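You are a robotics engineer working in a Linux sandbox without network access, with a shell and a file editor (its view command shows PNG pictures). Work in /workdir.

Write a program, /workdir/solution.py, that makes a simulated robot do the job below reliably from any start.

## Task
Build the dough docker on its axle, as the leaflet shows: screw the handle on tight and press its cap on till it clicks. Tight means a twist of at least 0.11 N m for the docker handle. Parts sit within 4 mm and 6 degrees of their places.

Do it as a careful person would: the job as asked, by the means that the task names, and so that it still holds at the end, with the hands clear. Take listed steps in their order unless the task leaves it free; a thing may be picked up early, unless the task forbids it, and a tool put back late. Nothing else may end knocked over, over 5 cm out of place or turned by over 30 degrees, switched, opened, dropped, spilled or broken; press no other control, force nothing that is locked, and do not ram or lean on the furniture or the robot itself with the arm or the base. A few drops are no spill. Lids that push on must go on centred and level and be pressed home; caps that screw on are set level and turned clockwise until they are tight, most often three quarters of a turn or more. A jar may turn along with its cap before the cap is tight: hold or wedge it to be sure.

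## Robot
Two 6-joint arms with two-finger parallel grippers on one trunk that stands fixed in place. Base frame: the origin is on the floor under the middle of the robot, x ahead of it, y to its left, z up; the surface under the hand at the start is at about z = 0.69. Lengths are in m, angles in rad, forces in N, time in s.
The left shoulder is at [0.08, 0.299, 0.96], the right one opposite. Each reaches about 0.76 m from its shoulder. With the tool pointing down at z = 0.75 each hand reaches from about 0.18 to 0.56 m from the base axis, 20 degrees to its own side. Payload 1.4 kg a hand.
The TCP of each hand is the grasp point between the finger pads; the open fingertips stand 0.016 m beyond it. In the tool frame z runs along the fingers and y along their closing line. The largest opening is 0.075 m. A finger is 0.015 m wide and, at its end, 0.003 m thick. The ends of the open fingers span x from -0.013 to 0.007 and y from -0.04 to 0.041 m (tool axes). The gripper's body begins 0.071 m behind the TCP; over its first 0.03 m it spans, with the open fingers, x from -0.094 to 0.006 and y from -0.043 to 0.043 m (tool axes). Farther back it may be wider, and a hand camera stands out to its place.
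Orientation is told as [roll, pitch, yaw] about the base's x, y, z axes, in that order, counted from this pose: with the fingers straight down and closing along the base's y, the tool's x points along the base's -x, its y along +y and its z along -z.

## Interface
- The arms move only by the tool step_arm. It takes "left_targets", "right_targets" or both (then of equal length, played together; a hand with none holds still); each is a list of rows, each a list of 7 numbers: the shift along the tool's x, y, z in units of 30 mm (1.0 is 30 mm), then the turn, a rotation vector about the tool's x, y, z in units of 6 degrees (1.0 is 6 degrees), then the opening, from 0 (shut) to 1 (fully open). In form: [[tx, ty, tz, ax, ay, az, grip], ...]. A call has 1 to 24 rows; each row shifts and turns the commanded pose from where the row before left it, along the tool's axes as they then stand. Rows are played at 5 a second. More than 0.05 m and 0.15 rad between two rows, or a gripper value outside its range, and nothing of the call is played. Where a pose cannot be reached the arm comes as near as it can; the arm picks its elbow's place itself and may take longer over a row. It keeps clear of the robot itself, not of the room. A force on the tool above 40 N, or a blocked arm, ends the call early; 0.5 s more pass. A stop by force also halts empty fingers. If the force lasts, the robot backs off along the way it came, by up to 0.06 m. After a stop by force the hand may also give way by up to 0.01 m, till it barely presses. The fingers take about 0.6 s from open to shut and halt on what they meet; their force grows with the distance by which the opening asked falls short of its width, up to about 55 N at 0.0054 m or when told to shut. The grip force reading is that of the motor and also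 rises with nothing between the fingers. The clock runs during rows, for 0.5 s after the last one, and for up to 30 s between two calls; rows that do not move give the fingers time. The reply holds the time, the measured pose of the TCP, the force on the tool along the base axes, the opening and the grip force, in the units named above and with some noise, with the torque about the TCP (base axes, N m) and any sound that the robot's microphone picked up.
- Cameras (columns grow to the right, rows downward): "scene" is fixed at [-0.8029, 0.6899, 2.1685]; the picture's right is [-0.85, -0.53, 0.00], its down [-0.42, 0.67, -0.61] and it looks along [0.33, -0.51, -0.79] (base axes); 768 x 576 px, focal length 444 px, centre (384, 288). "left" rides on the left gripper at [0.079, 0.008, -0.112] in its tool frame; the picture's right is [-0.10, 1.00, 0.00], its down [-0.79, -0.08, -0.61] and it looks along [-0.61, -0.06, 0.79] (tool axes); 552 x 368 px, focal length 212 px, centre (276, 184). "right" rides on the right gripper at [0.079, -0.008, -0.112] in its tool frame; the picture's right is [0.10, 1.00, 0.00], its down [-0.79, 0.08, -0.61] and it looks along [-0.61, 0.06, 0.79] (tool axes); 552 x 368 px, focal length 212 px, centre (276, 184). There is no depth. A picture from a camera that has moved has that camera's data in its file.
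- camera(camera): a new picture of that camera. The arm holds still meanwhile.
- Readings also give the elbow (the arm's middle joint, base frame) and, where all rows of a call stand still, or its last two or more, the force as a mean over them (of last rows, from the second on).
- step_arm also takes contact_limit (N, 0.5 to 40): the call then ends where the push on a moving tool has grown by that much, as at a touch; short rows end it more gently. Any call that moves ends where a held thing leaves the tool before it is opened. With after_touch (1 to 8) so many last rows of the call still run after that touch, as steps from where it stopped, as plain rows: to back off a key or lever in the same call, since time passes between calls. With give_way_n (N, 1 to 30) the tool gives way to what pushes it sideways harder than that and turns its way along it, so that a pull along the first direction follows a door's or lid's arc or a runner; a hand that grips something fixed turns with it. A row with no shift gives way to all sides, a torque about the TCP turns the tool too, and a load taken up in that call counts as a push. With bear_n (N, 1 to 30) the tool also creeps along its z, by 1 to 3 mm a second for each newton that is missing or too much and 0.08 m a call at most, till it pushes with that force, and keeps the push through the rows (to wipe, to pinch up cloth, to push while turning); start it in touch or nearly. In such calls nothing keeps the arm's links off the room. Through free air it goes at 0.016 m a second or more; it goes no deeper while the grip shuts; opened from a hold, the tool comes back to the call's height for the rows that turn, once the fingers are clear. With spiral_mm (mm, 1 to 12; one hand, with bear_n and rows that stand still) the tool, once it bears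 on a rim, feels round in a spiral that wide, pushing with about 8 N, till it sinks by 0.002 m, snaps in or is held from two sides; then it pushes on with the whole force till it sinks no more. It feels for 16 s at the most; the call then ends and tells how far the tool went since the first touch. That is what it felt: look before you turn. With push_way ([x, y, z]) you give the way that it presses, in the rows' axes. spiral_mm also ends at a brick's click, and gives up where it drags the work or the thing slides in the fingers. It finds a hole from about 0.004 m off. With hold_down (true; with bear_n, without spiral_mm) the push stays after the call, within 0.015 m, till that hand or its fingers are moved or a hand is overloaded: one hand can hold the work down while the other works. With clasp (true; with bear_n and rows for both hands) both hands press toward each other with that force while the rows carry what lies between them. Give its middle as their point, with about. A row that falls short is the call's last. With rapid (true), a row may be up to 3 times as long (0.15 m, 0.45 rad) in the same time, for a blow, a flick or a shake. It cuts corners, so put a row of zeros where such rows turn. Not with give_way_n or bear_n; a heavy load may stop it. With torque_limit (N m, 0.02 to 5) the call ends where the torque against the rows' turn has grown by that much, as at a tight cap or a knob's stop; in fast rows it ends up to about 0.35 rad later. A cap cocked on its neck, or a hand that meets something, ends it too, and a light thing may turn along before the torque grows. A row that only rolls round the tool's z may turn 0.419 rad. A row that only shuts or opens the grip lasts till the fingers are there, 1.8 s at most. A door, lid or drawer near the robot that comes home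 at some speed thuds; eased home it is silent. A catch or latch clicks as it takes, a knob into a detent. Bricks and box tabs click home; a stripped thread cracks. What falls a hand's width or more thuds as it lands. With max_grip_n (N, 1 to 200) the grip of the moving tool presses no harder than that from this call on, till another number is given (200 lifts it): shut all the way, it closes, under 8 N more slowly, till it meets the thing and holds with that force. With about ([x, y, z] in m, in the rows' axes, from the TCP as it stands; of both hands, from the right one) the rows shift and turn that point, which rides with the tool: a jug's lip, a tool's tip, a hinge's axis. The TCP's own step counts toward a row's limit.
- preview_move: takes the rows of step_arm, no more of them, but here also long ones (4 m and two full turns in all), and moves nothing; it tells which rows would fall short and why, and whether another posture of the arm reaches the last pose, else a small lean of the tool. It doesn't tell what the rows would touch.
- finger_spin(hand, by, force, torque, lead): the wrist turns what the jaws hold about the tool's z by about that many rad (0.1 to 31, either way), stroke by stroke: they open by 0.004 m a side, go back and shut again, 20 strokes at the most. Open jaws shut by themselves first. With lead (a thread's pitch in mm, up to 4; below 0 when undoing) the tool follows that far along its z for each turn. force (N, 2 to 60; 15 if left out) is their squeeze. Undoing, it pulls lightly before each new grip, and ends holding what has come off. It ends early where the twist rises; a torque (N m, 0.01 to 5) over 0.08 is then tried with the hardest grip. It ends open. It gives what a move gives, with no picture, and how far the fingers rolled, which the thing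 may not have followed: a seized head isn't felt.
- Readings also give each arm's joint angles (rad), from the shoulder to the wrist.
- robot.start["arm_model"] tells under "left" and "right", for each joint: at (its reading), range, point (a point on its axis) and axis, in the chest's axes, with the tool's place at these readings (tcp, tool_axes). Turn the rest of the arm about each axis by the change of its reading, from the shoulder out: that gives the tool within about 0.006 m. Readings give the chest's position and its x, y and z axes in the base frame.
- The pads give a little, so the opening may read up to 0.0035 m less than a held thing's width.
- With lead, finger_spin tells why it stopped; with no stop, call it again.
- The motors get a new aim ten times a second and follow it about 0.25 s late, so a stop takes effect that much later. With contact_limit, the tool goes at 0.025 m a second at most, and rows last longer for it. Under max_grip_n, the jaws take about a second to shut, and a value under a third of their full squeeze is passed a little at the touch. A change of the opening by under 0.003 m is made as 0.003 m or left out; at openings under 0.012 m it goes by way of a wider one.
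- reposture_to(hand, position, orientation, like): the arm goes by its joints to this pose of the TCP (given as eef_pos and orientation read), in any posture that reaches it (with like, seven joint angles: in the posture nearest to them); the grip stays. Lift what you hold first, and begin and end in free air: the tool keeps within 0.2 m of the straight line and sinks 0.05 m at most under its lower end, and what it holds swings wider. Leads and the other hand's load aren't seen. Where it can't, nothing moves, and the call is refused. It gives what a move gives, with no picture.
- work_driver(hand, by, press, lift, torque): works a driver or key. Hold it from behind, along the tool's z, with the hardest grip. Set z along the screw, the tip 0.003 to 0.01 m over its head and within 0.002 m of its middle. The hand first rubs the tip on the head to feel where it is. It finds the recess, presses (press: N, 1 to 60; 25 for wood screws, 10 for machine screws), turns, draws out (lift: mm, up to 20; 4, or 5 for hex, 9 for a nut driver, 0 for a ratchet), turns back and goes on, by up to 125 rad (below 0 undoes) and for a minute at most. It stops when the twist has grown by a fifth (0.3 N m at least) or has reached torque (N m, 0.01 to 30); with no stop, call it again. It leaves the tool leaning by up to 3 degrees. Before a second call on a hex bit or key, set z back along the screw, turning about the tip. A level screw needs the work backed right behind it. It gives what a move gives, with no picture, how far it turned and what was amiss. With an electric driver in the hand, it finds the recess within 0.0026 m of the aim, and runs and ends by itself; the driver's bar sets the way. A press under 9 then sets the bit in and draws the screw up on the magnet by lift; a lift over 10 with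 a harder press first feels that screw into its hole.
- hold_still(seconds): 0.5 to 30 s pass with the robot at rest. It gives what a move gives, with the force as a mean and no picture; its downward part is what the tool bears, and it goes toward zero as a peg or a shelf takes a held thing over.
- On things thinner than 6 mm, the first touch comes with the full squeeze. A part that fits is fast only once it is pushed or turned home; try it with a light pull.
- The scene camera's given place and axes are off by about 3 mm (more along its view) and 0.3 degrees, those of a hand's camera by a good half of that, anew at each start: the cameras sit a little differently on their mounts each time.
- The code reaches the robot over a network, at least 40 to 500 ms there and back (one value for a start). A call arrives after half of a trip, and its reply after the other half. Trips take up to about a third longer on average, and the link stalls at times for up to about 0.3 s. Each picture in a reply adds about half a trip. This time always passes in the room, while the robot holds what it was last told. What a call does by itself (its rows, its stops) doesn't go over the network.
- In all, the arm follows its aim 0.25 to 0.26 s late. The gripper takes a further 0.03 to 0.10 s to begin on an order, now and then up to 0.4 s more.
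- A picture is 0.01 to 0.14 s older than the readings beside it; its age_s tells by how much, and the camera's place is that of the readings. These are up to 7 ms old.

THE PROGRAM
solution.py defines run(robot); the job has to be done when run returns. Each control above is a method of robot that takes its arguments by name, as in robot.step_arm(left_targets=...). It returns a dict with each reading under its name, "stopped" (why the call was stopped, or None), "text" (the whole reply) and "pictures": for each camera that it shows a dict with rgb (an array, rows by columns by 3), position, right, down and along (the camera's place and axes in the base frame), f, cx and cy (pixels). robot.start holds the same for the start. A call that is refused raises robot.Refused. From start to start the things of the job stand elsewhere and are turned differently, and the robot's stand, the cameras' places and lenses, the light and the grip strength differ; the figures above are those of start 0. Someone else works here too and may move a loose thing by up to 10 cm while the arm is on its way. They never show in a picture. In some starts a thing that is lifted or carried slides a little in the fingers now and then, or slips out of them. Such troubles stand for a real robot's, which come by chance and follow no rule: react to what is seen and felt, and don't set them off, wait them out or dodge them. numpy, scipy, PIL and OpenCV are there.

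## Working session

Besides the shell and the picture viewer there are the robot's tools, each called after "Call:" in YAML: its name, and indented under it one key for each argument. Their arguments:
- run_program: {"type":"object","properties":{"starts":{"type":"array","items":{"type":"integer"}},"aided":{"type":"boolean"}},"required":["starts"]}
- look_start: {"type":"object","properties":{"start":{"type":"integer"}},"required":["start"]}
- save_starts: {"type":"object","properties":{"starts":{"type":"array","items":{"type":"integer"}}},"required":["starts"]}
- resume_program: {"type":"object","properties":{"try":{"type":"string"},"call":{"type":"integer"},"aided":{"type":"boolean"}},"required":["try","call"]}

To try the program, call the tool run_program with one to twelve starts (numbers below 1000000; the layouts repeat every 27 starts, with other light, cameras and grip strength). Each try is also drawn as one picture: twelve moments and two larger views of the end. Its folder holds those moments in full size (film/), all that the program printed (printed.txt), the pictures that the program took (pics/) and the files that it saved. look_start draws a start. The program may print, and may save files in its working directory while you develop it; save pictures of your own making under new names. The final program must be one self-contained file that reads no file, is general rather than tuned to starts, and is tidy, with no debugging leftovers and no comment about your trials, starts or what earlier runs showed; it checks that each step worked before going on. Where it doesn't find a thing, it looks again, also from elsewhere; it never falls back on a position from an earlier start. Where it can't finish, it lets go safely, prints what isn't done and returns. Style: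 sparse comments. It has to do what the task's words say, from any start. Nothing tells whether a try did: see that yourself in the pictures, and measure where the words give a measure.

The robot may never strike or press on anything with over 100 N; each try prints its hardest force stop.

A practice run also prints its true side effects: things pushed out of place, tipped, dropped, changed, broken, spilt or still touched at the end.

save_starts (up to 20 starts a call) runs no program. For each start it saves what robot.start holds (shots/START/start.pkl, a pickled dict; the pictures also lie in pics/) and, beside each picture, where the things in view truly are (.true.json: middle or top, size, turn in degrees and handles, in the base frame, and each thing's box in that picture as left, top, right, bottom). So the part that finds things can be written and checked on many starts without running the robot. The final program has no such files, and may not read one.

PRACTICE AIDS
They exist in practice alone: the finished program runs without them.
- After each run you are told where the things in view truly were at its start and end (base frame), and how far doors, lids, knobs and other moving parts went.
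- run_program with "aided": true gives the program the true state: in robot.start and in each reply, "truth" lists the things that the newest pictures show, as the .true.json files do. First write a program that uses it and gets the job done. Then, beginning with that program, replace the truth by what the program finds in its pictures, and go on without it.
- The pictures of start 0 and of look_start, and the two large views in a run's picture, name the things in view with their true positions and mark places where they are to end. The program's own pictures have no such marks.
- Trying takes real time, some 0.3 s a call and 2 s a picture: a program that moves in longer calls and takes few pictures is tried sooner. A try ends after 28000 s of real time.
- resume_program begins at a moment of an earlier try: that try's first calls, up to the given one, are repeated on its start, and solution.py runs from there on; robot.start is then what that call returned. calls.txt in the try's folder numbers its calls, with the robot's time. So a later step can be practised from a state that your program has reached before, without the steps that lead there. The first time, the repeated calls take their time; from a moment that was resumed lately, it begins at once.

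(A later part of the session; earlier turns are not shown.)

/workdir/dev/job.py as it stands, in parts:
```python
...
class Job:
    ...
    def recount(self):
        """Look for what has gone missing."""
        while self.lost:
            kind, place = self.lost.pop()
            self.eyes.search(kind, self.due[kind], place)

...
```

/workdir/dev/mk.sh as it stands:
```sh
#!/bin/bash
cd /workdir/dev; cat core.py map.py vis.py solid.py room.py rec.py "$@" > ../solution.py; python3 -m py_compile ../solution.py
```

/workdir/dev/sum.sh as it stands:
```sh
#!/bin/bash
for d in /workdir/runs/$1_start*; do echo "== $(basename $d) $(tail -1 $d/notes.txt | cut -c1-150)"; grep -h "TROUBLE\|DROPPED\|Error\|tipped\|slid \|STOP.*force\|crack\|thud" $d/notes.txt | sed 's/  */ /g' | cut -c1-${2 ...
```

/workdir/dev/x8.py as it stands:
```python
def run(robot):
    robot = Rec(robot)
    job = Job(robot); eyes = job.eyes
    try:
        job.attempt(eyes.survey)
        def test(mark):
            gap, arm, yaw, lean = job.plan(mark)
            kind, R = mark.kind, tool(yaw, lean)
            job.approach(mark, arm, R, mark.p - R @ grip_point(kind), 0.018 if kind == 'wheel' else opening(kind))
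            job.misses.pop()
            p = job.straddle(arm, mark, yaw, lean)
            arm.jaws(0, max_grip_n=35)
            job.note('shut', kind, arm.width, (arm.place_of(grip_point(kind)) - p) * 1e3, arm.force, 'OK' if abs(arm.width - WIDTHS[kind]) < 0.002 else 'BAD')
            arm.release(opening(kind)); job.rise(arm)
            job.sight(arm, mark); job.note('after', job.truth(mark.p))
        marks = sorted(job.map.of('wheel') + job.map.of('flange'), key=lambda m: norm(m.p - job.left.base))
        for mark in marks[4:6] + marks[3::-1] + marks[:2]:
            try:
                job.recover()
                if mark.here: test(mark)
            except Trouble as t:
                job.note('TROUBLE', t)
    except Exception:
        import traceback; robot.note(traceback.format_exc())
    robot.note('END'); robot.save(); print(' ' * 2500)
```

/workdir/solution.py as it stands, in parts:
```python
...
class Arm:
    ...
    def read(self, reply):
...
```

```bash
cd /workdir; cat /tmp/sub.py; grep -n "STOP\|TROUBLE\|shut\|plan\|TEXT" runs/029_start19/notes.txt | cut -c1-220; grep -n "STOP\|TROUBLE\|shut\|plan\|TEXT" runs/029_start20/notes.txt runs/029_start12/notes.txt | cut -c6-200; grep -n "STOP.*force" -B8 -A3 runs/027_start47/notes.txt | grep -v solid | cut -c1-260
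```

```text
import os; os.chdir('/workdir/dev')
def sub(f,a,b,n=1):
    s=open(f).read(); assert s.count(a)>=1,(f,a); assert n!=1 or s.count(a)==1,(f,a,s.count(a)); open(f,'w').write(s.replace(a,b))
34:[37] plan wheel [0.3067 0.5346 0.7065] 0.022 ('left', 0.9411, 0.38)
53:[60] shut wheel 0.0322 [0.5455 1.1072 5.2475] [ 0.  -1.1  7.1] OK
57:[63] plan wheel [0.4285 0.4646 0.7065] 0.022 ('left', 0.2407, 0.38)
71:[81] shut wheel 0.0326 [0.7597 0.5315 4.6725] [-1.3 -0.9  6.6] OK
75:[84] plan wheel [0.3865 0.3577 0.7065] 0.022 ('left', 0.2877, 0.38)
89:[100] shut wheel 0.0326 [0.2396 0.3672 4.5737] [-2.4 -0.7  8. ] OK
93:[103] plan flange [0.2496 0.0906 0.7065] 0.0202 ('left', -1.3149, 0.38)
105:[115] shut flange 0.0374 [ 1.5505 -0.7494  0.0031] [1.3 0.6 6.8] OK
110:[118] plan wheel [0.2866 0.4211 0.7065] 0.0176 ('left', 1.2468, 0.38)
124:[142] shut wheel 0.0324 [-0.797   0.2183  5.0988] [ 0.6 -1.7  9.6] OK
128:[145] plan flange [0.2515 0.1713 0.7065] 0.0178 ('left', -1.232, 0.38)
137:[157] shut flange 0.0388 [-1.3694  1.0238 -0.2182] [0.1 0.2 4.8] OK
141:[160] plan flange [0.2518 0.1711 0.7064] 0.0177 ('left', -1.2319, 0.38)
150:[172] shut flange 0.0388 [-0.4457  0.5571  0.4244] [-0.1  2.1  8.3] OK
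154:[175] plan wheel [0.2857 0.4215 0.7064] 0.018 ('left', 1.2171, 0.38)
175:[215] STOP step_arm stopped in row 1 (left hand): the force on the tool passed its limit at 40 N (the readings are from after the stop); the commanded pose is now the measured one
176:[215] TEXT step_arm stopped in row 1 (left hand): the force on the tool passed its limit at 40 N (the readings are from after the stop); the commanded pose is now the measured one
177:[215] shut wheel 0.0324 [0.6334 1.1182 5.4358] [-1.1 -1.   6.6] OK
029_start20/notes.txt:34:[37] plan wheel [0.3717 0.2405 0.7065] 0.0206 ('left', -0.2614, 0.38)
029_start20/notes.txt:49:[55] shut wheel 0.0328 [ 3.5135 -1.8662  4.2987] [-0.1  1.5  7.5] OK
029_start20/notes.txt:50:[56] TEXT step_arm left hand out of reach, approached as far as the arm can: row 1 (row 1: the arm can't take that pose from this posture; short by 0.0 m and 0.052 rad)
029_start20/notes.txt:55:[59] plan wheel [0.3958 0.3777 0.7065] 0.022 ('left', -0.0068, 0.38)
029_start20/notes.txt:69:[80] shut wheel 0.033 [ 3.4338 -1.816   4.1544] [-1.1 -0.7  8.3] OK
029_start20/notes.txt:73:[83] plan flange [0.2989 0.0949 0.7065] 0.0201 ('left', -0.7098, 0.38)
029_start20/notes.txt:84:[93] shut flange 0.0382 [ 1.0832 -0.945  -0.1075] [-1.9  1.7  8.5] OK
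029_start20/notes.txt:89:[96] plan flange [0.2994 0.1755 0.7064] 0.022 ('left', -0.7999, 0.38)
029_start20/notes.txt:98:[105] shut flange 0.0382 [1.5982 0.1889 0.5237] [-1.9  1.7 10.6] OK
029_start20/notes.txt:99:[106] TEXT step_arm left hand out of reach, approached as far as the arm can: row 1 (row 1: the arm can't take that pose from this posture; short by 0.0 m and 0.052 rad)
029_start20/notes.txt:103:[109] plan wheel [0.2797 0.378  0.7065] 0.0168 ('left', 1.0745, 0.38)
029_start20/notes.txt:117:[133] shut wheel 0.0317 [1.2193 1.7858 5.0025] [-1.3  0.7  7.2] OK
029_start20/notes.txt:121:[136] plan wheel [0.2315 0.2523 0.7065] 0.0169 ('left', -0.8073, -0.25)
029_start20/notes.txt:128:[147] TROUBLE the wheel is not where it was
029_start20/notes.txt:129:[149] plan wheel [0.2785 0.3774 0.7065] 0.0167 ('left', 1.0769, 0.38)
029_start20/notes.txt:143:[175] shut wheel 0.0317 [1.4674 2.8224 4.7027] [-1.1 -0.6 10.7] OK
029_start12/notes.txt:32:[37] plan wheel [0.4855 0.335  0.7065] 0.022 ('left', 0.0785, 0.38)
029_start12/notes.txt:46:[59] shut wheel 0.033 [ 2.5397 -0.0496  4.6257] [-3.1 -0.1  8.9] OK
029_start12/notes.txt:50:[62] plan wheel [0.5297 0.4367 0.7065] 0.022 ('left', 0.1411, 0.38)
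029_start12/notes.txt:64:[80] shut wheel 0.0328 [ 4.0024 -0.7816  4.5354] [-2.2 -0.9  6.7] OK
029_start12/notes.txt:68:[83] plan wheel [0.3473 0.5435 0.7065] 0.022 ('left', 0.5134, 0.38)
029_start12/notes.txt:82:[98] shut wheel 0.0325 [2.7032 0.8733 4.7058] [-1.5 -0.8  7.7] OK
029_start12/notes.txt:86:[101] plan wheel [0.3569 0.424  0.7066] 0.022 ('left', 0.4115, 0.38)
029_start12/notes.txt:100:[117] shut wheel 0.0325 [1.7671 0.9482 4.6085] [-0.9 -1.   7.8] OK
029_start12/notes.txt:104:[120] plan flange [0.2552 0.1432 0.7065] 0.0176 ('left', -1.1567, 0.38)
029_start12/notes.txt:116:[133] shut flange 0.0372 [-0.1281  0.6252  0.3197] [ 0.  -0.7  6.3] OK
029_start12/notes.txt:122:[136] plan flange [0.2576 0.2225 0.7065] 0.0148 ('left', -1.1734, 0.3)
029_start12/notes.txt:132:[150] shut flange 0.0387 [-0.645   0.7526 -0.5171] [-0.7  0.1 10.6] OK
029_start12/notes.txt:136:[153] plan flange [0.2573 0.2228 0.7064] 0.0149 ('left', -1.1728, 0.3)
029_start12/notes.txt:145:[166] shut flange 0.0387 [0.742  1.3292 0.2414] [0.2 0.7 7.6] OK
029_start12/notes.txt:149:[169] plan flange [0.2555 0.1432 0.7066] 0.0199 ('left', -1.156, 0.38)
029_start12/notes.txt:161:[184] shut flange 0.0372 [ 0.1993  0.7112 -0.3755] [-0.7  0.8  8.7] OK
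665-[708] look left 3 2 0.3757
666-[708] touch 0.4196
667-[708] seen [ 2.4821  4.0135 12.4297] 8.3086
668-[715] land (0.0 0.0 0.0) (0.1 0.2 3.4) (0.4 -6.4 4.6) (0.6 -0.2 6.7) 13.3/0/0.8/[-3.9 1.1] 10.3/3/1.1/[-4.0 1.4] 9.3/13/5.3/[-0.8 0.2] 9.0/18/10.0/[-0.0 0.0]
669-[715] landed [-1.1538 -0.6017  5.7614] tip 2.0 [-1.1  1.1 10. ] TRUE wheel d=[-3.5  1.6 -0.1] yaw -79.0 tilt 0
670-[716]    target 0.5832 (np.True_, array([0.3243, 0.3009]))
671-[716] look left 3 2 0.2242
672-[716] seen [-1.3055 -0.7475  6.0974] 1.5233
673:[717] STOP step_arm stopped in row 2 (left hand): the force on the tool passed its limit at 40 N (the readings are from after the stop); the commanded pose is now the measured one
674-[717] TEXT step_arm stopped in row 2 (left hand): the force on the tool passed its limit at 40 N (the readings are from after the stop); the commanded pose is now the measured one
675-[717] shut 0.0113 [-0.9548  1.5996  8.3835] [0.8 1.1 1. ]
676-[717] TROUBLE the wheel was not gripped well
```

```bash
cd /workdir; sed -i "s#'dev/#'#g" /tmp/e60.py; PYTHONPATH=/tmp python3 /tmp/e60.py && python3 - <<'E'
s=open('/workdir/dev/x8.py').read()
s=s.replace("        marks = sorted(","        job.lost += [(kind, eyes.tip.p) for kind in job.due]; job.recount()\n        marks = sorted(")
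open('/workdir/dev/x8.py','w').write(s)
E
dev/mk.sh job.py x8.py; grep -c "def lower" solution.py
```

```text
1
```

Call:
run_program:
  starts: [12,19,20,39]
  aided: true

```text
start 12: the program ran to its end; ended at 510 s after 231 calls; force stops 0; side effects: none; picture: runs/030_start12/film.png
truly, at the start (base frame, m): end flange middle [0.254, 0.225, 0.706], turned -90.0 degrees; pin wheel middle [0.481, 0.341, 0.706], turned -160.0 degrees; spacer ring middle [0.469, 0.08, 0.706], turned -56.0 degrees; pin wheel middle [0.246, 0.465, 0.706], turned -57.0 degrees; spacer ring middle [0.459, 0.01, 0.706], turned -22.0 degrees; pin wheel middle [0.513, 0.531, 0.706], turned 25.0 degrees; spacer ring middle [0.474, -0.06, 0.706], turned 12.0 degrees; pin wheel middle [0.523, 0.443, 0.706], turned 174.0 degrees; spacer ring middle [0.397, 0.068, 0.706], turned -27.0 degrees; pin wheel middle [0.349, 0.428, 0.706], turned -21.0 degrees; spacer ring middle [0.379, 0.0, 0.706], turned 80.0 degrees; pin wheel middle [0.339, 0.547, 0.706], turned 73.0 degrees; spacer ring middle [0.394, -0.07, 0.706], turned 114.0 degrees; pin wheel middle [0.2, 0.344, 0.706], turned -20.0 degrees; end flange middle [0.254, 0.145, 0.706], turned 148.0 degrees; docker handle middle [0.434, -0.135, 0.737], turned -90.0 degrees
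truly, at the end (base frame, m): end flange middle [0.257, 0.226, 0.706], turned -92.0 degrees; pin wheel middle [0.481, 0.341, 0.706], turned -160.0 degrees; pin wheel middle [0.241, 0.525, 0.706], turned -54.0 degrees; spacer ring middle [0.459, 0.01, 0.706], turned -22.0 degrees; pin wheel middle [0.513, 0.531, 0.706], turned 25.0 degrees; spacer ring middle [0.474, -0.06, 0.706], turned 12.0 degrees; pin wheel middle [0.523, 0.443, 0.706], turned 174.0 degrees; pin wheel middle [0.349, 0.428, 0.706], turned -21.0 degrees; spacer ring middle [0.379, 0.0, 0.706], turned 80.0 degrees; pin wheel middle [0.337, 0.545, 0.706], turned 74.0 degrees; spacer ring middle [0.394, -0.07, 0.706], turned 114.0 degrees; end flange middle [0.257, 0.145, 0.706], turned 150.0 degrees; docker handle middle [0.434, -0.135, 0.737], turned -90.0 degrees; handle cap middle [0.347, 0.045, 0.708], turned 102.0 degrees; docker axle middle [0.359, 0.19, 0.81], turned -90.0 degrees; long wooden board middle [0.359, 0.19, 0.718], turned -90.0 degrees

start 19: the program ran to its end; ended at 464 s after 221 calls; force stops 0; side effects: none; picture: runs/030_start19/film.png
truly, at the start (base frame, m): end flange middle [0.254, 0.175, 0.706], turned -90.0 degrees; pin wheel middle [0.244, 0.34, 0.706], turned -160.0 degrees; spacer ring middle [0.469, 0.03, 0.706], turned -56.0 degrees; pin wheel middle [0.541, 0.414, 0.706], turned -45.0 degrees; spacer ring middle [0.459, -0.04, 0.706], turned -22.0 degrees; pin wheel middle [0.282, 0.426, 0.706], turned 117.0 degrees; spacer ring middle [0.474, -0.11, 0.706], turned 12.0 degrees; pin wheel middle [0.497, 0.209, 0.706], turned 12.0 degrees; spacer ring middle [0.407, -0.005, 0.706], turned -26.0 degrees; pin wheel middle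 [0.384, 0.365, 0.706], turned 63.0 degrees; spacer ring middle [0.379, -0.05, 0.706], turned 80.0 degrees; pin wheel middle [0.424, 0.472, 0.706], turned 60.0 degrees; spacer ring middle [0.394, -0.12, 0.706], turned 114.0 degrees; pin wheel middle [0.301, 0.538, 0.706], turned 10.0 degrees; end flange middle [0.254, 0.095, 0.706], turned 148.0 degrees; docker handle middle [0.434, -0.185, 0.737], turned -90.0 degrees
truly, at the end (base frame, m): end flange middle [0.257, 0.176, 0.706], turned -90.0 degrees; pin wheel middle [0.27, 0.282, 0.706], turned -162.0 degrees; pin wheel middle [0.541, 0.414, 0.706], turned -45.0 degrees; pin wheel middle [0.284, 0.427, 0.706], turned 117.0 degrees; spacer ring middle [0.474, -0.11, 0.706], turned 12.0 degrees; pin wheel middle [0.497, 0.209, 0.706], turned 12.0 degrees; pin wheel middle [0.384, 0.366, 0.706], turned 63.0 degrees; spacer ring middle [0.379, -0.05, 0.706], turned 80.0 degrees; pin wheel middle [0.424, 0.472, 0.706], turned 60.0 degrees; spacer ring middle [0.394, -0.12, 0.706], turned 114.0 degrees; pin wheel middle [0.301, 0.539, 0.706], turned 10.0 degrees; end flange middle [0.259, 0.097, 0.706], turned 151.0 degrees; docker handle middle [0.434, -0.185, 0.737], turned -90.0 degrees; handle cap middle [0.312, 0.015, 0.708], turned -179.0 degrees; docker axle middle [0.359, 0.14, 0.81], turned -90.0 degrees; long wooden board middle [0.359, 0.14, 0.718], turned -90.0 degrees

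start 20: the program ran to its end; ended at 536 s after 311 calls; force stops 0; side effects: dd wheel4 on the floor; picture: runs/030_start20/film.png
truly, at the start (base frame, m): end flange middle [0.304, 0.175, 0.706], turned -90.0 degrees; pin wheel middle [0.376, 0.24, 0.706], turned 0.0 degrees; spacer ring middle [0.519, 0.03, 0.706], turned -56.0 degrees; pin wheel middle [0.588, 0.433, 0.706], turned 20.0 degrees; spacer ring middle [0.509, -0.04, 0.706], turned -22.0 degrees; pin wheel middle [0.585, 0.514, 0.706], turned 170.0 degrees; spacer ring middle [0.524, -0.11, 0.706], turned 12.0 degrees; pin wheel middle [0.236, 0.251, 0.706], turned -90.0 degrees; spacer ring middle [0.396, 0.034, 0.706], turned -153.0 degrees; pin wheel middle [0.398, 0.377, 0.706], turned 166.0 degrees; spacer ring middle [0.429, -0.05, 0.706], turned 80.0 degrees; pin wheel middle [0.357, 0.54, 0.706], turned 56.0 degrees; spacer ring middle [0.444, -0.12, 0.706], turned 114.0 degrees; pin wheel middle [0.282, 0.376, 0.706], turned -42.0 degrees; end flange middle [0.304, 0.095, 0.706], turned 148.0 degrees; docker handle middle [0.484, -0.185, 0.737], turned -90.0 degrees
truly, at the end (base frame, m): end flange middle [0.306, 0.177, 0.706], turned -88.0 degrees; pin wheel middle [0.394, 0.234, 0.706], turned -15.0 degrees; spacer ring middle [0.519, 0.03, 0.706], turned -56.0 degrees; pin wheel middle [0.588, 0.433, 0.706], turned 20.0 degrees; spacer ring middle [0.509, -0.04, 0.706], turned -22.0 degrees; pin wheel middle [0.585, 0.514, 0.706], turned 170.0 degrees; spacer ring middle [0.524, -0.11, 0.706], turned 12.0 degrees; pin wheel middle [0.139, 0.229, 0.012], turned 82.0 degrees; pin wheel middle [0.397, 0.377, 0.706], turned 165.0 degrees; pin wheel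 middle [0.357, 0.54, 0.706], turned 56.0 degrees; pin wheel middle [0.283, 0.377, 0.706], turned -40.0 degrees; end flange middle [0.306, 0.096, 0.706], turned 148.0 degrees; docker handle middle [0.484, -0.185, 0.737], turned -90.0 degrees; docker axle middle [0.409, 0.14, 0.81], turned -90.0 degrees; long wooden board middle [0.409, 0.14, 0.718], turned -90.0 degrees; floured tray middle [0.496, -0.528, 0.707], turned -90.0 degrees

start 39: the program ran to its end; ended at 559 s after 253 calls; force stops 0; side effects: none; picture: runs/030_start39/film.png
truly, at the start (base frame, m): end flange middle [0.254, 0.225, 0.706], turned -90.0 degrees; pin wheel middle [0.481, 0.341, 0.706], turned -160.0 degrees; spacer ring middle [0.469, 0.08, 0.706], turned -56.0 degrees; pin wheel middle [0.246, 0.465, 0.706], turned -57.0 degrees; spacer ring middle [0.459, 0.01, 0.706], turned -22.0 degrees; pin wheel middle [0.513, 0.531, 0.706], turned 25.0 degrees; spacer ring middle [0.474, -0.06, 0.706], turned 12.0 degrees; pin wheel middle [0.523, 0.443, 0.706], turned 174.0 degrees; spacer ring middle [0.397, 0.068, 0.706], turned -27.0 degrees; pin wheel middle [0.349, 0.428, 0.706], turned -21.0 degrees; spacer ring middle [0.379, 0.0, 0.706], turned 80.0 degrees; pin wheel middle [0.339, 0.547, 0.706], turned 73.0 degrees; spacer ring middle [0.394, -0.07, 0.706], turned 114.0 degrees; pin wheel middle [0.2, 0.344, 0.706], turned -20.0 degrees; end flange middle [0.254, 0.145, 0.706], turned 148.0 degrees; docker handle middle [0.434, -0.135, 0.737], turned -90.0 degrees
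truly, at the end (base frame, m): end flange middle [0.264, 0.229, 0.706], turned -91.0 degrees; pin wheel middle [0.481, 0.341, 0.706], turned -160.0 degrees; spacer ring middle [0.474, -0.06, 0.706], turned 12.0 degrees; pin wheel middle [0.523, 0.443, 0.706], turned 174.0 degrees; spacer ring middle [0.379, 0.0, 0.706], turned 80.0 degrees; pin wheel middle [0.339, 0.549, 0.706], turned 72.0 degrees; spacer ring middle [0.394, -0.07, 0.706], turned 114.0 degrees; end flange middle [0.258, 0.147, 0.706], turned 152.0 degrees; docker handle middle [0.434, -0.135, 0.737], turned -90.0 degrees; handle cap middle [0.347, 0.045, 0.708], turned 102.0 degrees; docker axle middle [0.359, 0.19, 0.81], turned -90.0 degrees; long wooden board middle [0.359, 0.19, 0.718], turned -90.0 degrees; floured tray middle [0.449, -0.464, 0.707], turned -90.0 degrees; docker leaflet middle [0.669, 0.149, 0.823], turned -91.0 degrees
```

```bash
cd /workdir; for s in 20 39; do echo == $s; grep "plan\|land\|seen\|shut\|TROUBLE\|TEXT\|after\|touch" runs/030_start$s/notes.txt | sed 's/  */ /g' | cut -c1-400; done
```

```text
== 20
[37] plan wheel [0.3706 0.2404 0.7066] 0.0201 ('left', -0.2688, 0.38)
[45] land slant 0.80 drift 0.05 (1.6 -9.5 14.0) (1.5 -1.6 7.4) 7.5/0,0/1.2/[-5.7] 5.1/13,0/4.6/[-1.8] 5.0/17,0/6.0/[-0.2]
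[45] landed [-3.4484 1.0568 7.1694] tip -1.9 [-0.2 0.5 6. ] TRUE wheel d=[-5.2 0.1 0.6] yaw 0.0 tilt 0
[48] touch -1.7752
[48] seen [-0.3618 1.5675 12.4289] 7.9999
[61] land (0.0 0.0 0.0) (0.0 0.0 3.4) slant 0.84 drift 0.06 (1.6 -2.5 -0.0) (0.8 -2.1 0.0) (0.8 -0.7 0.6) (-1.1 -0.9 0.7) (-1.1 -0.8 0.7) (-1.1 -0.8 0.7) (-1.0 -0.8 0.7) (-0.2 -0.8 0.7) 14.0/1,-5/1.5/[-1.3] 11.3/2,-11/0.4/[-2.4] 9.5/2,-9/1.1/[0.8] 9.1/6,-9/1.3/[0.6] 9.0/12,-9/1.8/[0.4] 8.7/17,-9/4.7/[0.4]
[61] landed [ 1.9539 -0.3241 6.1099] tip 1.7 [-0.7 0.8 4.7] TRUE wheel d=[-6. -0.4 -0.6] yaw 1.0 tilt 1
[62] seen [ 1.9047 -0.5971 5.8508] 1.6854
[73] land slant 0.86 drift 0.06 (-0.7 4.7 -6.3) (-0.7 -2.9 -0.6) (-0.7 -2.3 -0.6) (-0.7 -2.1 -0.3) (-0.8 -0.2 0.5) 15.3/5,-2/1.0/[0.8] 11.9/0,0/1.0/[-0.0] 9.7/1,-2/1.2/[-0.8] 9.3/4,-5/0.6/[-0.5] 9.2/7,-2/2.0/[1.2] 8.8/12,-2/3.0/[1.0] 8.5/16,-2/5.6/[0.9]
[73] landed [ 2.4783 -0.5581 5.643 ] tip 1.5 [-0.2 0.3 5.6] TRUE wheel d=[-6.1 -0.2 -0.3] yaw 3.0 tilt 1
[74] seen [ 1.9668 -0.7424 5.5032] 1.428
[83] land slant 0.86 drift 0.06 (-0.9 4.9 -6.6) (-0.6 0.1 2.4) (-0.6 0.2 1.8) 15.7/3,0/0.6/[0.4] 12.3/0,5/0.9/[0.3] 8.4/0,-1/2.2/[-2.9] 8.8/1,3/1.8/[1.0] 8.6/7,3/3.2/[0.8] 8.2/11,3/4.9/[0.7] 8.2/17,3/7.2/[0.8]
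[83] landed [ 2.3021 -0.4384 5.2431] tip 1.2 [-1. -0.3 7.2] TRUE wheel d=[-7.9 0.8 0.8] yaw 2.0 tilt 0
[84] shut wheel 0.0265 [ 0.0078 -0.5067 2.2856] [-0.3 0.2 4.9] BAD
[87] TROUBLE the wheel is not where it was
[87] plan wheel [0.3937 0.3776 0.7064] 0.022 ('left', -0.0037, 0.38)
[93] land slant 0.75 drift 0.17 (-1.3 -9.6 12.7) (-1.2 -0.9 8.2) 7.8/0,0/0.4/[-5.3] 6.2/16,0/4.2/[-1.0]
[93] landed [-0.967 -1.3896 8.4915] tip -0.8 [-1.6 1.2 4.2] TRUE wheel d=[-4.2 0.8 0.5] yaw 166.0 tilt 0
[96] touch -0.869
[96] seen [ 1.7735 -0.5076 14.0672] 9.2479
[101] land (0.0 0.0 0.0) (-0.1 -0.1 4.3) slant 0.77 drift 0.17 (-0.8 -6.0 9.2) (-0.8 -1.7 11.6) (-0.7 0.8 9.4) 10.7/4,0/1.1/[-3.8] 6.4/8,0/2.2/[-3.3] 5.9/18,0/6.3/[-0.0]
[101] landed [ 0.623 -0.7431 3.7114] tip -1.2 [-1.1 0.9 6.3] TRUE wheel d=[-1.7 0.7 0.2] yaw 165.0 tilt 0
[102] seen [ 3.4911 -1.0741 3.5434] -1.0489
[103] shut wheel 0.033 [ 4.9463 -0.7616 4.3193] [-2.5 -0.3 8.9] OK
[106] after TRUE wheel d=[-3.3 0.6 0.4] yaw 165.0 tilt 0
[106] plan flange [0.2977 0.0957 0.7065] 0.022 ('left', -0.8704, 0.38)
[120] land slant 0.80 drift 0.13 (1.2 -9.4 11.1) (1.3 -1.0 1.1) 17.5/1,-5/1.5/[-1.9] 16.0/5,-9/1.1/[-1.2] 12.6/0,3/1.4/[3.3] 10.8/0,3/1.6/[1.5] 8.9/1,3/1.4/[-0.2] 7.6/2,3/3.9/[-1.2] 7.3/7,3/5.5/[-1.3] 7.3/13,3/6.9/[-1.4] 7.3/19,3/9.3/[-1.5]
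[120] landed [-0.0496 0.5795 0.601 ] tip 0.6 [-0.9 1.5 9.3] TRUE flange d=[-6.2 0.5 0.5] yaw 148.0 tilt 0
[121] touch 0.7499
[121] seen [ 0.195 -0.0147 -0.0294] 0.0168
[122] shut flange 0.039 [ 0.1143 -0.2919 -0.0208] [-1.6 -0.2 8.7] OK
[125] after TRUE flange d=[-7.7 -0. 0.6] yaw 148.0 tilt 0
[125] plan flange [0.2986 0.1758 0.7064] 0.022 ('left', -0.8004, 0.38)
[138] land slant 0.97 drift 0.30 (-0.6 -11.9 10.8) (-0.6 -0.4 1.0) 18.0/3,-5/1.5/[-1.6] 15.5/5,-12/1.6/[-2.8] 13.3/1,-6/0.3/[2.2] 11.1/0,-6/1.1/[0.1] 9.5/0,4/1.9/[4.2] 8.2/1,4/0.6/[2.8] 7.8/6,4/2.6/[2.3] 7.8/12,4/4.7/[2.2] 7.6/17,4/7.2/[2.2]
[138] landed [3.6793 0.7785 1.1584] tip 1.3 [-1.5 0.9 7.2] TRUE flange d=[-6.1 1.1 0.4] yaw -90.0 tilt 0
[139] touch 1.0198
[139] seen [ 3.5838 0.5488 -0.148 ] -0.1787
[147] land slant 1.04 drift 0.32 (-0.7 7.1 -5.2) (-0.6 1.2 0.1) (-0.7 0.9 -0.1) 11.0/2,1/1.4/[1.4] 9.4/5,1/1.5/[-0.4] 9.1/9,-2/-0.5/[-0.5] 7.0/7,-5/2.0/[-2.2] 6.8/12,-5/4.4/[-2.5] 6.8/16,-3/7.1/[-1.6]
[147] landed [-0.0217 -0.2242 -0.1567] tip -0.2 [-3. 1.6 7.1] TRUE flange d=[-5.5 1.3 1. ] yaw -90.0 tilt 0
[148] touch -0.2734
[148] seen [-1.2368 -0.4136 0.6258] -0.1727
[149] shut flange 0.0382 [0.1058 1.085 0.3562] [-3.4 1. 7.2] OK
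[152] after TRUE flange d=[-7. -1.1 0.4] yaw -88.0 tilt 0
[152] plan wheel [0.2783 0.3772 0.7065] 0.0168 ('left', 1.0746, 0.38)
[164] land slant 1.15 drift -0.78 (-1.1 -6.6 5.4) (-1.3 1.0 -0.0) 12.1/0,3/1.9/[0.3] 8.9/0,3/1.4/[-1.3] 8.4/3,-2/1.1/[-1.7] 7.0/2,-5/4.0/[-2.4] 6.9/3,2/5.2/[-2.1] 6.7/8,2/6.0/[-2.3] 6.6/14,2/8.3/[-2.4]
[164] landed [-1.6792 -0.5239 8.8577] tip 0.2 [-1.8 0.6 8.3] TRUE wheel d=[-5.4 1.1 -0.5] yaw -42.0 tilt 0
[167] touch 0.149
[167] seen [-0.2435 -1.9786 12.1044] 7.1618
[182] land (0.0 0.0 0.0) (-0.0 -0.3 3.1) slant 1.20 drift -0.80 (-2.0 0.1 -0.8) (-2.1 0.4 -0.9) (-1.9 0.5 -1.0) (-1.8 0.3 -0.9) (1.0 0.4 -0.9) (1.1 0.5 -1.0) (0.9 0.5 -1.0) (0.9 0.4 -0.9) (0.5 0.5 -0.9) 12.8/2,-1/1.7/[0.4] 11.1/6,-5/0.8/[-0.9] 9.0/3,-1/1.0/[1.3] 7.3/1,-1/0.3/[-0.7] 6.5/3,-1/3.1/[-1.3] 6.2/8,-1/6.0/[-1.4] 6.2/14,-1/5.8/[-1.4]
[182] landed [0.2924 0.2011 4.1228] tip -1.2 [-1.4 0.6 5.8] TRUE wheel d=[-3.3 2.8 0.6] yaw -44.0 tilt 0
[183] seen [ 2.8416 -0.1716 4.2807] -1.1594
[184] shut wheel 0.0317 [1.276 3.735 4.8595] [0.4 0.2 7.2] OK
[187] after TRUE wheel d=[-3.5 0.7 0.5] yaw -42.0 tilt 0
[187] plan wheel [0.231 0.2523 0.7065] 0.0177 ('left', -0.8118, -0.25)
[200] land slant 1.56 drift 0.49 (0.9 -10.4 5.4) (1.0 -0.5 0.2) 12.6/0,3/0.1/[0.7] 10.3/0,-2/1.0/[-2.1] 8.0/0,-4/0.2/[-0.8] 6.4/0,-4/1.8/[-3.1] 6.4/6,-4/1.7/[-3.0] 6.3/11,-4/4.1/[-3.2] 6.1/12,-4/5.0/[-3.3] 6.2/15,-4/5.8/[-3.3]
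[200] landed [-2.2608 0.3247 7.6767] tip -0.7 [-0.4 -0.7 5.8] TRUE wheel d=[-4.6 1. 0.5] yaw -90.0 tilt 0
[203] touch -0.724
[203] seen [ 3.5959 2.4851 13.6713] 9.6353
[211] land (0.0 0.0 0.0) (0.2 -0.9 5.3) slant 1.56 drift 0.49 (1.4 -0.1 1.6) (1.4 0.1 1.6) (0.6 0.4 1.6) 15.1/2,0/1.9/[0.6] 13.6/5,-0/-0.6/[0.4] 10.8/1,-2/0.7/[-1.0] 9.2/4,-5/2.1/[-0.9] 9.1/10,-9/3.0/[-0.8] 9.0/6,-2/6.3/[-0.7]
[211] landed [0.4257 0.7352 6.0047] tip 1.6 [-1.1 0. 6.3] TRUE wheel d=[-4. 0.6 -0.6] yaw -90.0 tilt 0
[212] seen [0.5772 0.277 5.8645] 1.6152
[220] land slant 1.64 drift 0.52 (0.2 8.2 -6.4) (0.3 -0.6 -0.0) 13.2/1,-4/0.8/[-0.5] 11.2/1,-7/0.2/[-1.2] 9.0/0,-3/0.6/[1.5] 7.8/1,-3/3.6/[0.4] 7.7/6,-3/6.0/[0.4] 7.5/10,-3/7.2/[0.3] 7.7/16,-3/4.6/[0.2]
[220] landed [1.4418 0.941 4.9145] tip 0.7 [ 1. -0.7 4.6] TRUE wheel d=[-3.6 0.6 -0.5] yaw -90.0 tilt 0
[221] seen [2.7648 1.1913 4.9556] 0.6904
[222] shut wheel 0.0315 [ 1.4064 -0.2872 5.3759] [ 0.8 -0.4 7.1] OK
[225] after TRUE wheel d=[-5.8 -1.7 0.5] yaw -80.0 tilt 0
[225] plan wheel [0.2312 0.2523 0.7065] 0.0163 ('left', -1.1446, -0.25)
[238] land slant 1.61 drift 0.81 (-0.2 -9.2 4.3) (-0.1 -2.8 0.8) (-0.3 -0.7 1.0) 14.8/7,-6/0.9/[-0.6] 12.1/1,-1/1.2/[0.5] 10.1/2,-3/1.2/[-0.1] 8.0/1,0/0.9/[1.2] 7.3/3,0/3.6/[0.5] 7.2/8,0/3.0/[0.5] 7.1/13,0/4.8/[0.4] 6.9/12,0/4.7/[0.6]
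[238] landed [2.0499 1.0089 8.4038] tip 0.0 [-0.1 -0.3 4.7] TRUE wheel d=[-4.8 0.7 -0.5] yaw -80.0 tilt 0
[241] seen [ 6.538 4.0808 12.7686] 8.8311
[248] land (0.0 0.0 0.0) (0.2 -0.9 4.1) slant 1.57 drift 0.79 (0.1 4.7 0.8) (-0.1 -2.8 0.5) (-0.0 0.0 0.6) 13.2/0,2/0.1/[0.4] 11.0/0,-2/1.2/[-1.2] 9.3/2,-4/1.0/[-0.8] 9.2/7,-6/2.2/[-0.6] 9.2/6,1/3.1/[-0.5]
[248] landed [0.9524 0.3751 6.1525] tip 1.6 [-0.1 1.4 3.1] TRUE wheel d=[-4.2 -0.2 -0.5] yaw -80.0 tilt 1
[249] seen [1.138 0.1738 6.1445] 1.5716
[257] land slant 1.68 drift 0.85 (-0.2 8.9 -6.4) (-0.2 0.3 0.3) 13.5/0,-1/2.8/[-0.0] 11.5/1,-2/1.7/[-0.0] 9.2/0,3/0.5/[1.6] 8.2/0,3/2.1/[0.5] 8.0/5,3/2.8/[0.4] 7.9/9,3/3.9/[0.3] 7.8/14,3/4.5/[0.1]
[257] landed [1.3646 0.8845 5.422 ] tip 0.8 [-0.1 -0.6 4.5] TRUE wheel d=[-3.9 -0.9 -0.5] yaw -80.0 tilt 1
[258] seen [2.6435 1.1425 5.4504] 0.7965
[274] land slant 1.67 drift 0.84 (-0.2 11.9 -7.2) (-0.3 2.1 0.4) (-0.3 1.3 0.2) (-0.4 1.1 0.2) (-0.4 -2.0 0.3) (-0.9 2.6 0.3) (-1.0 2.5 0.2) (-1.1 -2.0 0.2) (-0.9 -1.8 0.2) (-0.8 1.9 0.3) (-0.6 1.0 0.2) 13.4/0,0/1.2/[0.4] 11.8/2,-1/0.7/[-0.1] 8.7/0,0/1.6/[-0.5] 8.2/2,-1/3.7/[-0.6] 8.2/8,-4/3.3/[-0.6] 8.2/6,5/4.8/[-0.4]
[274] landed [1.2168 0.3669 5.8341] tip 1.0 [-1. -0.4 4.8] TRUE wheel d=[-4.3 -0.5 -0.6] yaw -80.0 tilt 2
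[275] shut wheel 0.0 [1.6563 0.6209 7.0333] [-0.3 0. 3.2] BAD
[277] TEXT step_arm heard: thud
[278] TROUBLE the wheel is not where it was
[278] plan wheel [0.2778 0.3771 0.7065] 0.0166 ('left', 1.0966, 0.38)
[289] land slant 1.17 drift -0.78 (0.5 -8.8 5.2) (0.6 -0.3 -0.8) 11.7/2,-7/0.3/[-3.1] 9.3/0,-4/1.4/[1.0] 7.5/0,-4/1.8/[-1.1] 7.2/5,-4/0.8/[-1.5] 7.0/9,-4/4.2/[-1.4] 6.8/14,-4/7.3/[-1.4]
[289] landed [0.4557 0.2891 9.0505] tip -0.5 [-0.3 -0.6 7.3] TRUE wheel d=[-4.1 1.3 0.5] yaw -42.0 tilt 0
[292] touch -0.5508
[292] seen [ 2.8114 -2.3774 13.9141] 8.719
[297] land (0.0 0.0 0.0) (-0.1 -0.4 4.4) slant 1.18 drift -0.79 (-0.0 0.9 0.7) 14.5/5,0/0.8/[-1.2] 10.6/0,-4/0.6/[-3.6] 9.3/7,-11/6.5/[-2.9] 9.1/11,-9/9.0/[-1.9] 9.2/17,-10/7.4/[-1.7]
[297] landed [0.0469 0.318 7.3581] tip 1.5 [-2.3 -0.8 7.4] TRUE wheel d=[-4.9 2.7 -2.9] yaw -39.0 tilt 8
[298] seen [-1.8437 3.1068 6.9238] 1.5055
[306] land slant 1.23 drift -0.82 (0.2 1.7 -6.5) (0.5 -0.7 -0.7) 11.2/0,-3/0.3/[-2.7] 8.8/0,-1/0.2/[0.8] 7.9/2,-1/2.3/[-0.3] 6.6/2,-1/1.2/[-1.7] 6.4/6,-1/2.4/[-1.8] 5.9/10,-1/5.3/[-1.8] 5.9/16,-1/6.0/[-1.8]
[306] landed [0.9163 1.4952 4.2882] tip -1.2 [0.1 0.6 6. ] TRUE wheel d=[-2. 3.3 -0.5] yaw -39.0 tilt 2
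[307] seen [ 3.6631 -0.0082 4.3155] -1.1614
[308] shut wheel 0.0317 [1.8553 3.6384 4.8962] [-1.2 -0.8 12.9] OK
[311] after TRUE wheel d=[-5.5 0.2 0.5] yaw -40.0 tilt 0
== 39
[73] plan wheel [0.3562 0.4262 0.7065] 0.022 ('left', 0.4053, 0.38)
[79] land slant 0.77 drift 0.00 (0.4 -8.9 12.7) (0.6 -0.9 8.9) 9.3/0,0/1.2/[-5.6] 8.2/18,0/5.1/[-1.0]
[79] landed [-0.4936 0.7017 10.4554] tip 1.3 [-0.6 -0.7 5.1] TRUE wheel d=[ 7.1 -1.6 0.5] yaw -21.0 tilt 0
[82] touch 1.2621
[82] seen [ 3.8236 0.449 14.1861] 9.8636
[87] land (0.0 0.0 0.0) (0.1 0.6 4.9) slant 0.78 drift 0.00 (0.4 -4.8 9.9) (0.4 -1.0 11.7) (0.4 -0.9 11.8) 13.5/4,0/-0.1/[-4.7] 9.2/7,0/2.2/[-3.2] 8.5/18,0/7.3/[-0.2]
[87] landed [0.342 0.2894 5.823 ] tip 1.6 [-0.1 -1.6 7.3] TRUE wheel d=[ 8.6 -1.4 -0.3] yaw -23.0 tilt 3
[88] seen [1.7637 0.6225 5.9412] 1.6024
[96] land slant 0.81 drift 0.00 (0.6 4.6 -6.4) (0.3 2.2 1.4) (0.4 -0.4 0.1) 12.5/0,-5/1.4/[-2.0] 11.4/6,-9/2.0/[-1.0] 9.6/3,-2/0.7/[2.2] 9.4/8,-2/2.3/[1.9] 9.1/14,-2/4.0/[1.7] 8.8/18,-2/5.9/[1.7]
[96] landed [3.246 0.858 6.1354] tip 1.8 [-0.7 0.5 5.9] TRUE wheel d=[ 6.6 -1.8 -0.5] yaw -22.0 tilt 1
[97] seen [3.0628 0.4838 6.0978] 1.7705
[106] land slant 0.81 drift 0.00 (0.5 5.8 -6.2) (0.3 1.2 0.3) (0.3 0.8 0.1) 13.2/0,1/0.1/[0.1] 10.3/0,-3/0.1/[-2.0] 8.9/3,-8/1.0/[-2.0] 8.1/2,-6/1.5/[0.3] 7.8/8,-6/2.0/[-0.2] 7.3/12,-6/3.8/[-0.4] 7.3/18,-6/4.3/[-0.5]
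[106] landed [ 1.0205 -0.084 4.5982] tip 0.2 [ 0.4 -0.2 4.3] TRUE wheel d=[ 5.3 -2.1 -0.4] yaw -20.0 tilt 2
[107] shut wheel 0.0324 [ 2.0187 -0.1658 4.89 ] [-0.7 -1. 7.2] OK
[110] after TRUE wheel d=[ 5.6 -3.5 0.6] yaw -21.0 tilt 0
[110] plan wheel [0.3479 0.5458 0.7065] 0.022 ('left', 0.4823, 0.38)
[116] land slant 0.64 drift 0.15 (-0.9 -6.7 13.1) (-0.6 -0.6 8.6) 7.9/1,0/0.5/[-5.4] 7.1/19,0/5.4/[-0.5]
[116] landed [-0.7462 -0.8209 9.2151] tip 0.1 [-2. -0.3 5.4] TRUE wheel d=[ 8.1 -2. 0.6] yaw 73.0 tilt 0
[119] touch -0.1041
[119] seen [ 1.1683 0.1053 13.0788] 8.6099
[123] land (0.0 0.0 0.0) (0.0 0.6 3.5) slant 0.67 drift 0.15 (-0.0 -5.3 8.6) (-0.1 0.1 11.9) 11.6/2,0/1.5/[-5.4] 8.1/12,0/2.8/[-2.5] 7.7/20,0/6.4/[-0.1]
[123] landed [ 0.0249 -0.3159 5.1856] tip 0.6 [-1.3 -0.6 6.4] TRUE wheel d=[ 9.8 -1.1 -0.4] yaw 73.0 tilt 1
[124] seen [1.456 0.1432 5.1193] 0.6631
[125] shut wheel 0.0317 [1.0183 0.336 5.7341] [-1.5 -1.5 8. ] OK
[128] after TRUE wheel d=[ 8.1 -2.9 0.6] yaw 72.0 tilt 0
[128] plan wheel [0.2527 0.4652 0.7065] 0.0185 ('left', 1.3539, 0.38)
[138] land slant 0.98 drift -0.63 (0.2 -6.3 5.2) (0.2 -0.4 0.3) 13.2/0,1/-0.3/[0.4] 10.8/1,-4/1.6/[-2.4] 8.2/0,1/1.3/[1.0] 7.7/4,1/4.0/[0.6] 7.6/10,1/3.9/[0.5] 7.5/15,1/8.0/[0.5]
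[138] landed [ 1.8332 -0.9203 9.8323] tip 0.8 [ 0.2 -0.6 8. ] TRUE wheel d=[6.8 0.4 0.5] yaw -57.0 tilt 0
[142] touch 0.7315
[142] seen [ 5.5932 -4.0284 13.1969] 9.0701
[152] land (0.0 0.0 0.0) (0.2 0.7 2.7) (0.1 0.6 3.7) slant 0.99 drift -0.64 (0.1 3.8 1.1) (-0.0 -1.3 -0.8) (-0.0 1.4 0.1) (0.0 0.3 0.0) 12.5/0,-2/0.3/[-1.2] 10.9/1,-0/0.4/[0.4] 8.7/2,-3/2.0/[-1.1] 8.5/6,-5/2.5/[-0.6] 8.3/12,-5/5.5/[-1.0] 8.2/13,4/6.6/[-0.2] 8.1/18,4/9.7/[-0.6]
[152] landed [ 0.8106 -0.4599 5.208 ] tip 0.6 [-1.5 -0.9 9.7] TRUE wheel d=[ 6. -0. -0.1] yaw -56.0 tilt 3
[153] seen [0.5772 0.3552 5.5372] 0.4949
[154] shut wheel 0.032 [1.1736 1.0301 5.6869] [-1.7 -1.6 10.9] OK
[157] after TRUE wheel d=[ 6.2 -2. 0.5] yaw -56.0 tilt 0
[157] plan flange [0.2561 0.1443 0.7065] 0.0202 ('left', -1.1511, 0.38)
[170] land slant 0.99 drift 0.53 (0.4 -11.1 9.1) (-0.0 0.4 0.6) 17.3/0,1/0.0/[0.0] 15.2/0,1/1.3/[-0.6] 12.7/2,-6/0.8/[-3.1] 10.8/0,-1/1.2/[1.6] 10.0/6,-1/1.0/[0.6] 8.0/5,-1/1.0/[-1.7] 7.9/9,-2/4.7/[-1.7] 7.9/15,-4/8.6/[-1.8]
[170] landed [ 0.2658 -1.0618 1.109 ] tip 0.0 [-3.3 1.9 8.6] TRUE flange d=[ 2.2 -0.1 0.5] yaw 148.0 tilt 0
[171] touch 0.0208
[171] seen [0.376 0.1301 1.0634] 0.0098
[172] shut flange 0.0371 [ 2.5827 -0.2537 0.7304] [-0.8 1.4 6.1] OK
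[175] after TRUE flange d=[-1.2 -3.5 0.5] yaw 152.0 tilt 0
[175] plan flange [0.2576 0.2243 0.7065] 0.0146 ('left', -1.1654, 0.38)
[187] land slant 1.19 drift 0.93 (0.1 -11.7 9.2) (0.4 -1.0 0.1) 16.4/0,-3/0.0/[-2.3] 15.0/3,-3/-0.1/[0.5] 12.3/0,0/0.4/[-0.2] 10.7/1,2/1.8/[0.9] 8.6/3,-2/1.0/[-1.6] 8.7/8,-4/3.6/[-1.5] 8.9/11,-1/6.3/[-1.6] 8.8/16,-4/7.9/[-1.6]
[187] landed [-0.5219 0.4268 2.0577] tip 3.9 [-2.7 1.2 7.9] TRUE flange d=[ 2.3 -1.1 0.5] yaw -90.0 tilt 0
[188] touch 3.8626
[188] seen [ 3.3703 0.2625 -1.748 ] -0.3026
[198] land slant 1.29 drift 1.00 (-2.5 7.7 -5.3) (0.0 1.8 1.3) (-0.0 -2.2 0.3) (-0.1 -0.6 0.6) 10.8/0,1/0.7/[0.1] 8.0/0,-2/0.5/[-2.3] 7.6/4,-8/0.8/[-2.8] 7.1/1,-0/1.0/[1.2] 6.9/6,-0/3.5/[0.7] 6.9/12,-0/5.0/[0.7] 6.9/18,-0/7.5/[0.5]
[198] landed [ 1.1193 1.652 -1.5742] tip -0.2 [-0.4 -0.5 7.5] TRUE flange d=[-1.9 1.7 3.8] yaw -90.0 tilt 0
[199] touch -0.181
[199] seen [-3.2022 -0.6316 1.9897] -0.1113
[200] shut flange 0.0385 [-0.0086 2.8698 1.4542] [-0.6 0.9 9. ] OK
[203] after TRUE flange d=[-2.8 -2.6 0.5] yaw -90.0 tilt 0
[203] plan wheel [0.2045 0.3434 0.7065] 0.0162 ('left', 0.4195, -0.45)
[211] land slant 1.74 drift -0.15 (-1.3 -13.8 7.0) (-1.3 -0.5 0.6) 13.7/0,-3/0.7/[-1.5] 11.4/0,-2/1.3/[-0.3] 11.4/5,-2/4.7/[-0.4]
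[211] landed [ 0.9675 -1.3156 13.1733] tip 4.4 [-0.7 0.1 4.7] TRUE wheel d=[ 2.5 -0.8 0.5] yaw -20.0 tilt 0
[214] touch 4.0315
[214] seen [10.6141 -1.3309 12.8108] 9.89
[223] land (0.0 0.0 0.0) (0.1 0.8 3.8) slant 1.70 drift -0.14 (-0.7 5.7 1.9) (-0.6 -2.5 0.7) (-0.7 -1.7 0.5) (-0.7 -1.7 0.6) (-0.8 2.9 0.2) (-0.7 0.7 0.4) 13.8/1,-4/0.8/[-1.6] 10.9/0,-0/1.2/[0.2] 9.1/3,-6/3.4/[-1.0] 9.1/2,-3/3.7/[-1.0]
[223] landed [ 0.3573 -0.7346 4.9946] tip 2.1 [-0.8 -0.1 3.7] TRUE wheel d=[ 3.3 -1.4 1.6] yaw -20.0 tilt 0
[224] seen [ 0.8438 -0.7325 5.6881] 1.7115
[230] land slant 1.90 drift -0.16 (-0.7 10.0 -6.3) (-0.8 -0.4 -0.4) 12.4/0,-4/1.2/[-2.2] 9.5/0,-6/1.2/[-0.6] 7.9/1,-5/1.6/[0.8] 7.7/1,-5/3.8/[-1.5] 7.8/2,-2/4.3/[-1.5]
[230] landed [-0.1081 -0.8505 4.7351] tip 0.8 [-1.1 0. 4.3] TRUE wheel d=[ 5.1 -0.5 -0.5] yaw -20.0 tilt 0
[231] seen [ 2.8178 -1.0566 4.6508] 0.6803
[232] TEXT step_arm stopped in row 1 (left hand): the held thing left the tool; the commanded pose is now the measured one
[232] shut wheel 0.014 [ 2.8195 -0.2606 4.7463] [-0.2 0.3 0.6] BAD
[235] TROUBLE the wheel is not where it was
[235] plan flange [0.2582 0.2245 0.7066] 0.0151 ('left', -1.1636, 0.3)
[248] land slant 1.20 drift 0.90 (0.4 -17.0 11.7) (0.5 0.6 0.4) 17.9/3,-1/0.3/[-0.1] 15.8/5,-4/1.0/[-1.6] 12.9/0,-1/1.2/[-1.0] 10.5/0,1/0.8/[-0.1] 8.4/1,-1/0.1/[-1.2] 8.1/5,-4/2.7/[-1.1] 8.0/9,-4/6.5/[-1.0] 8.0/16,-4/8.0/[-1.4]
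[248] landed [-0.4882 0.6235 1.1227] tip -0.6 [-0.5 -0.2 8. ] TRUE flange d=[ 1. -1.3 0.5] yaw -90.0 tilt 0
[249] touch -0.5967
[249] seen [-0.9743 0.9415 1.7802] -0.4424
[250] shut flange 0.0389 [2.1924 1.5626 1.0909] [-0.8 1.1 8.3] OK
[253] after TRUE flange d=[-5.7 -4.4 0.5] yaw -91.0 tilt 0
```

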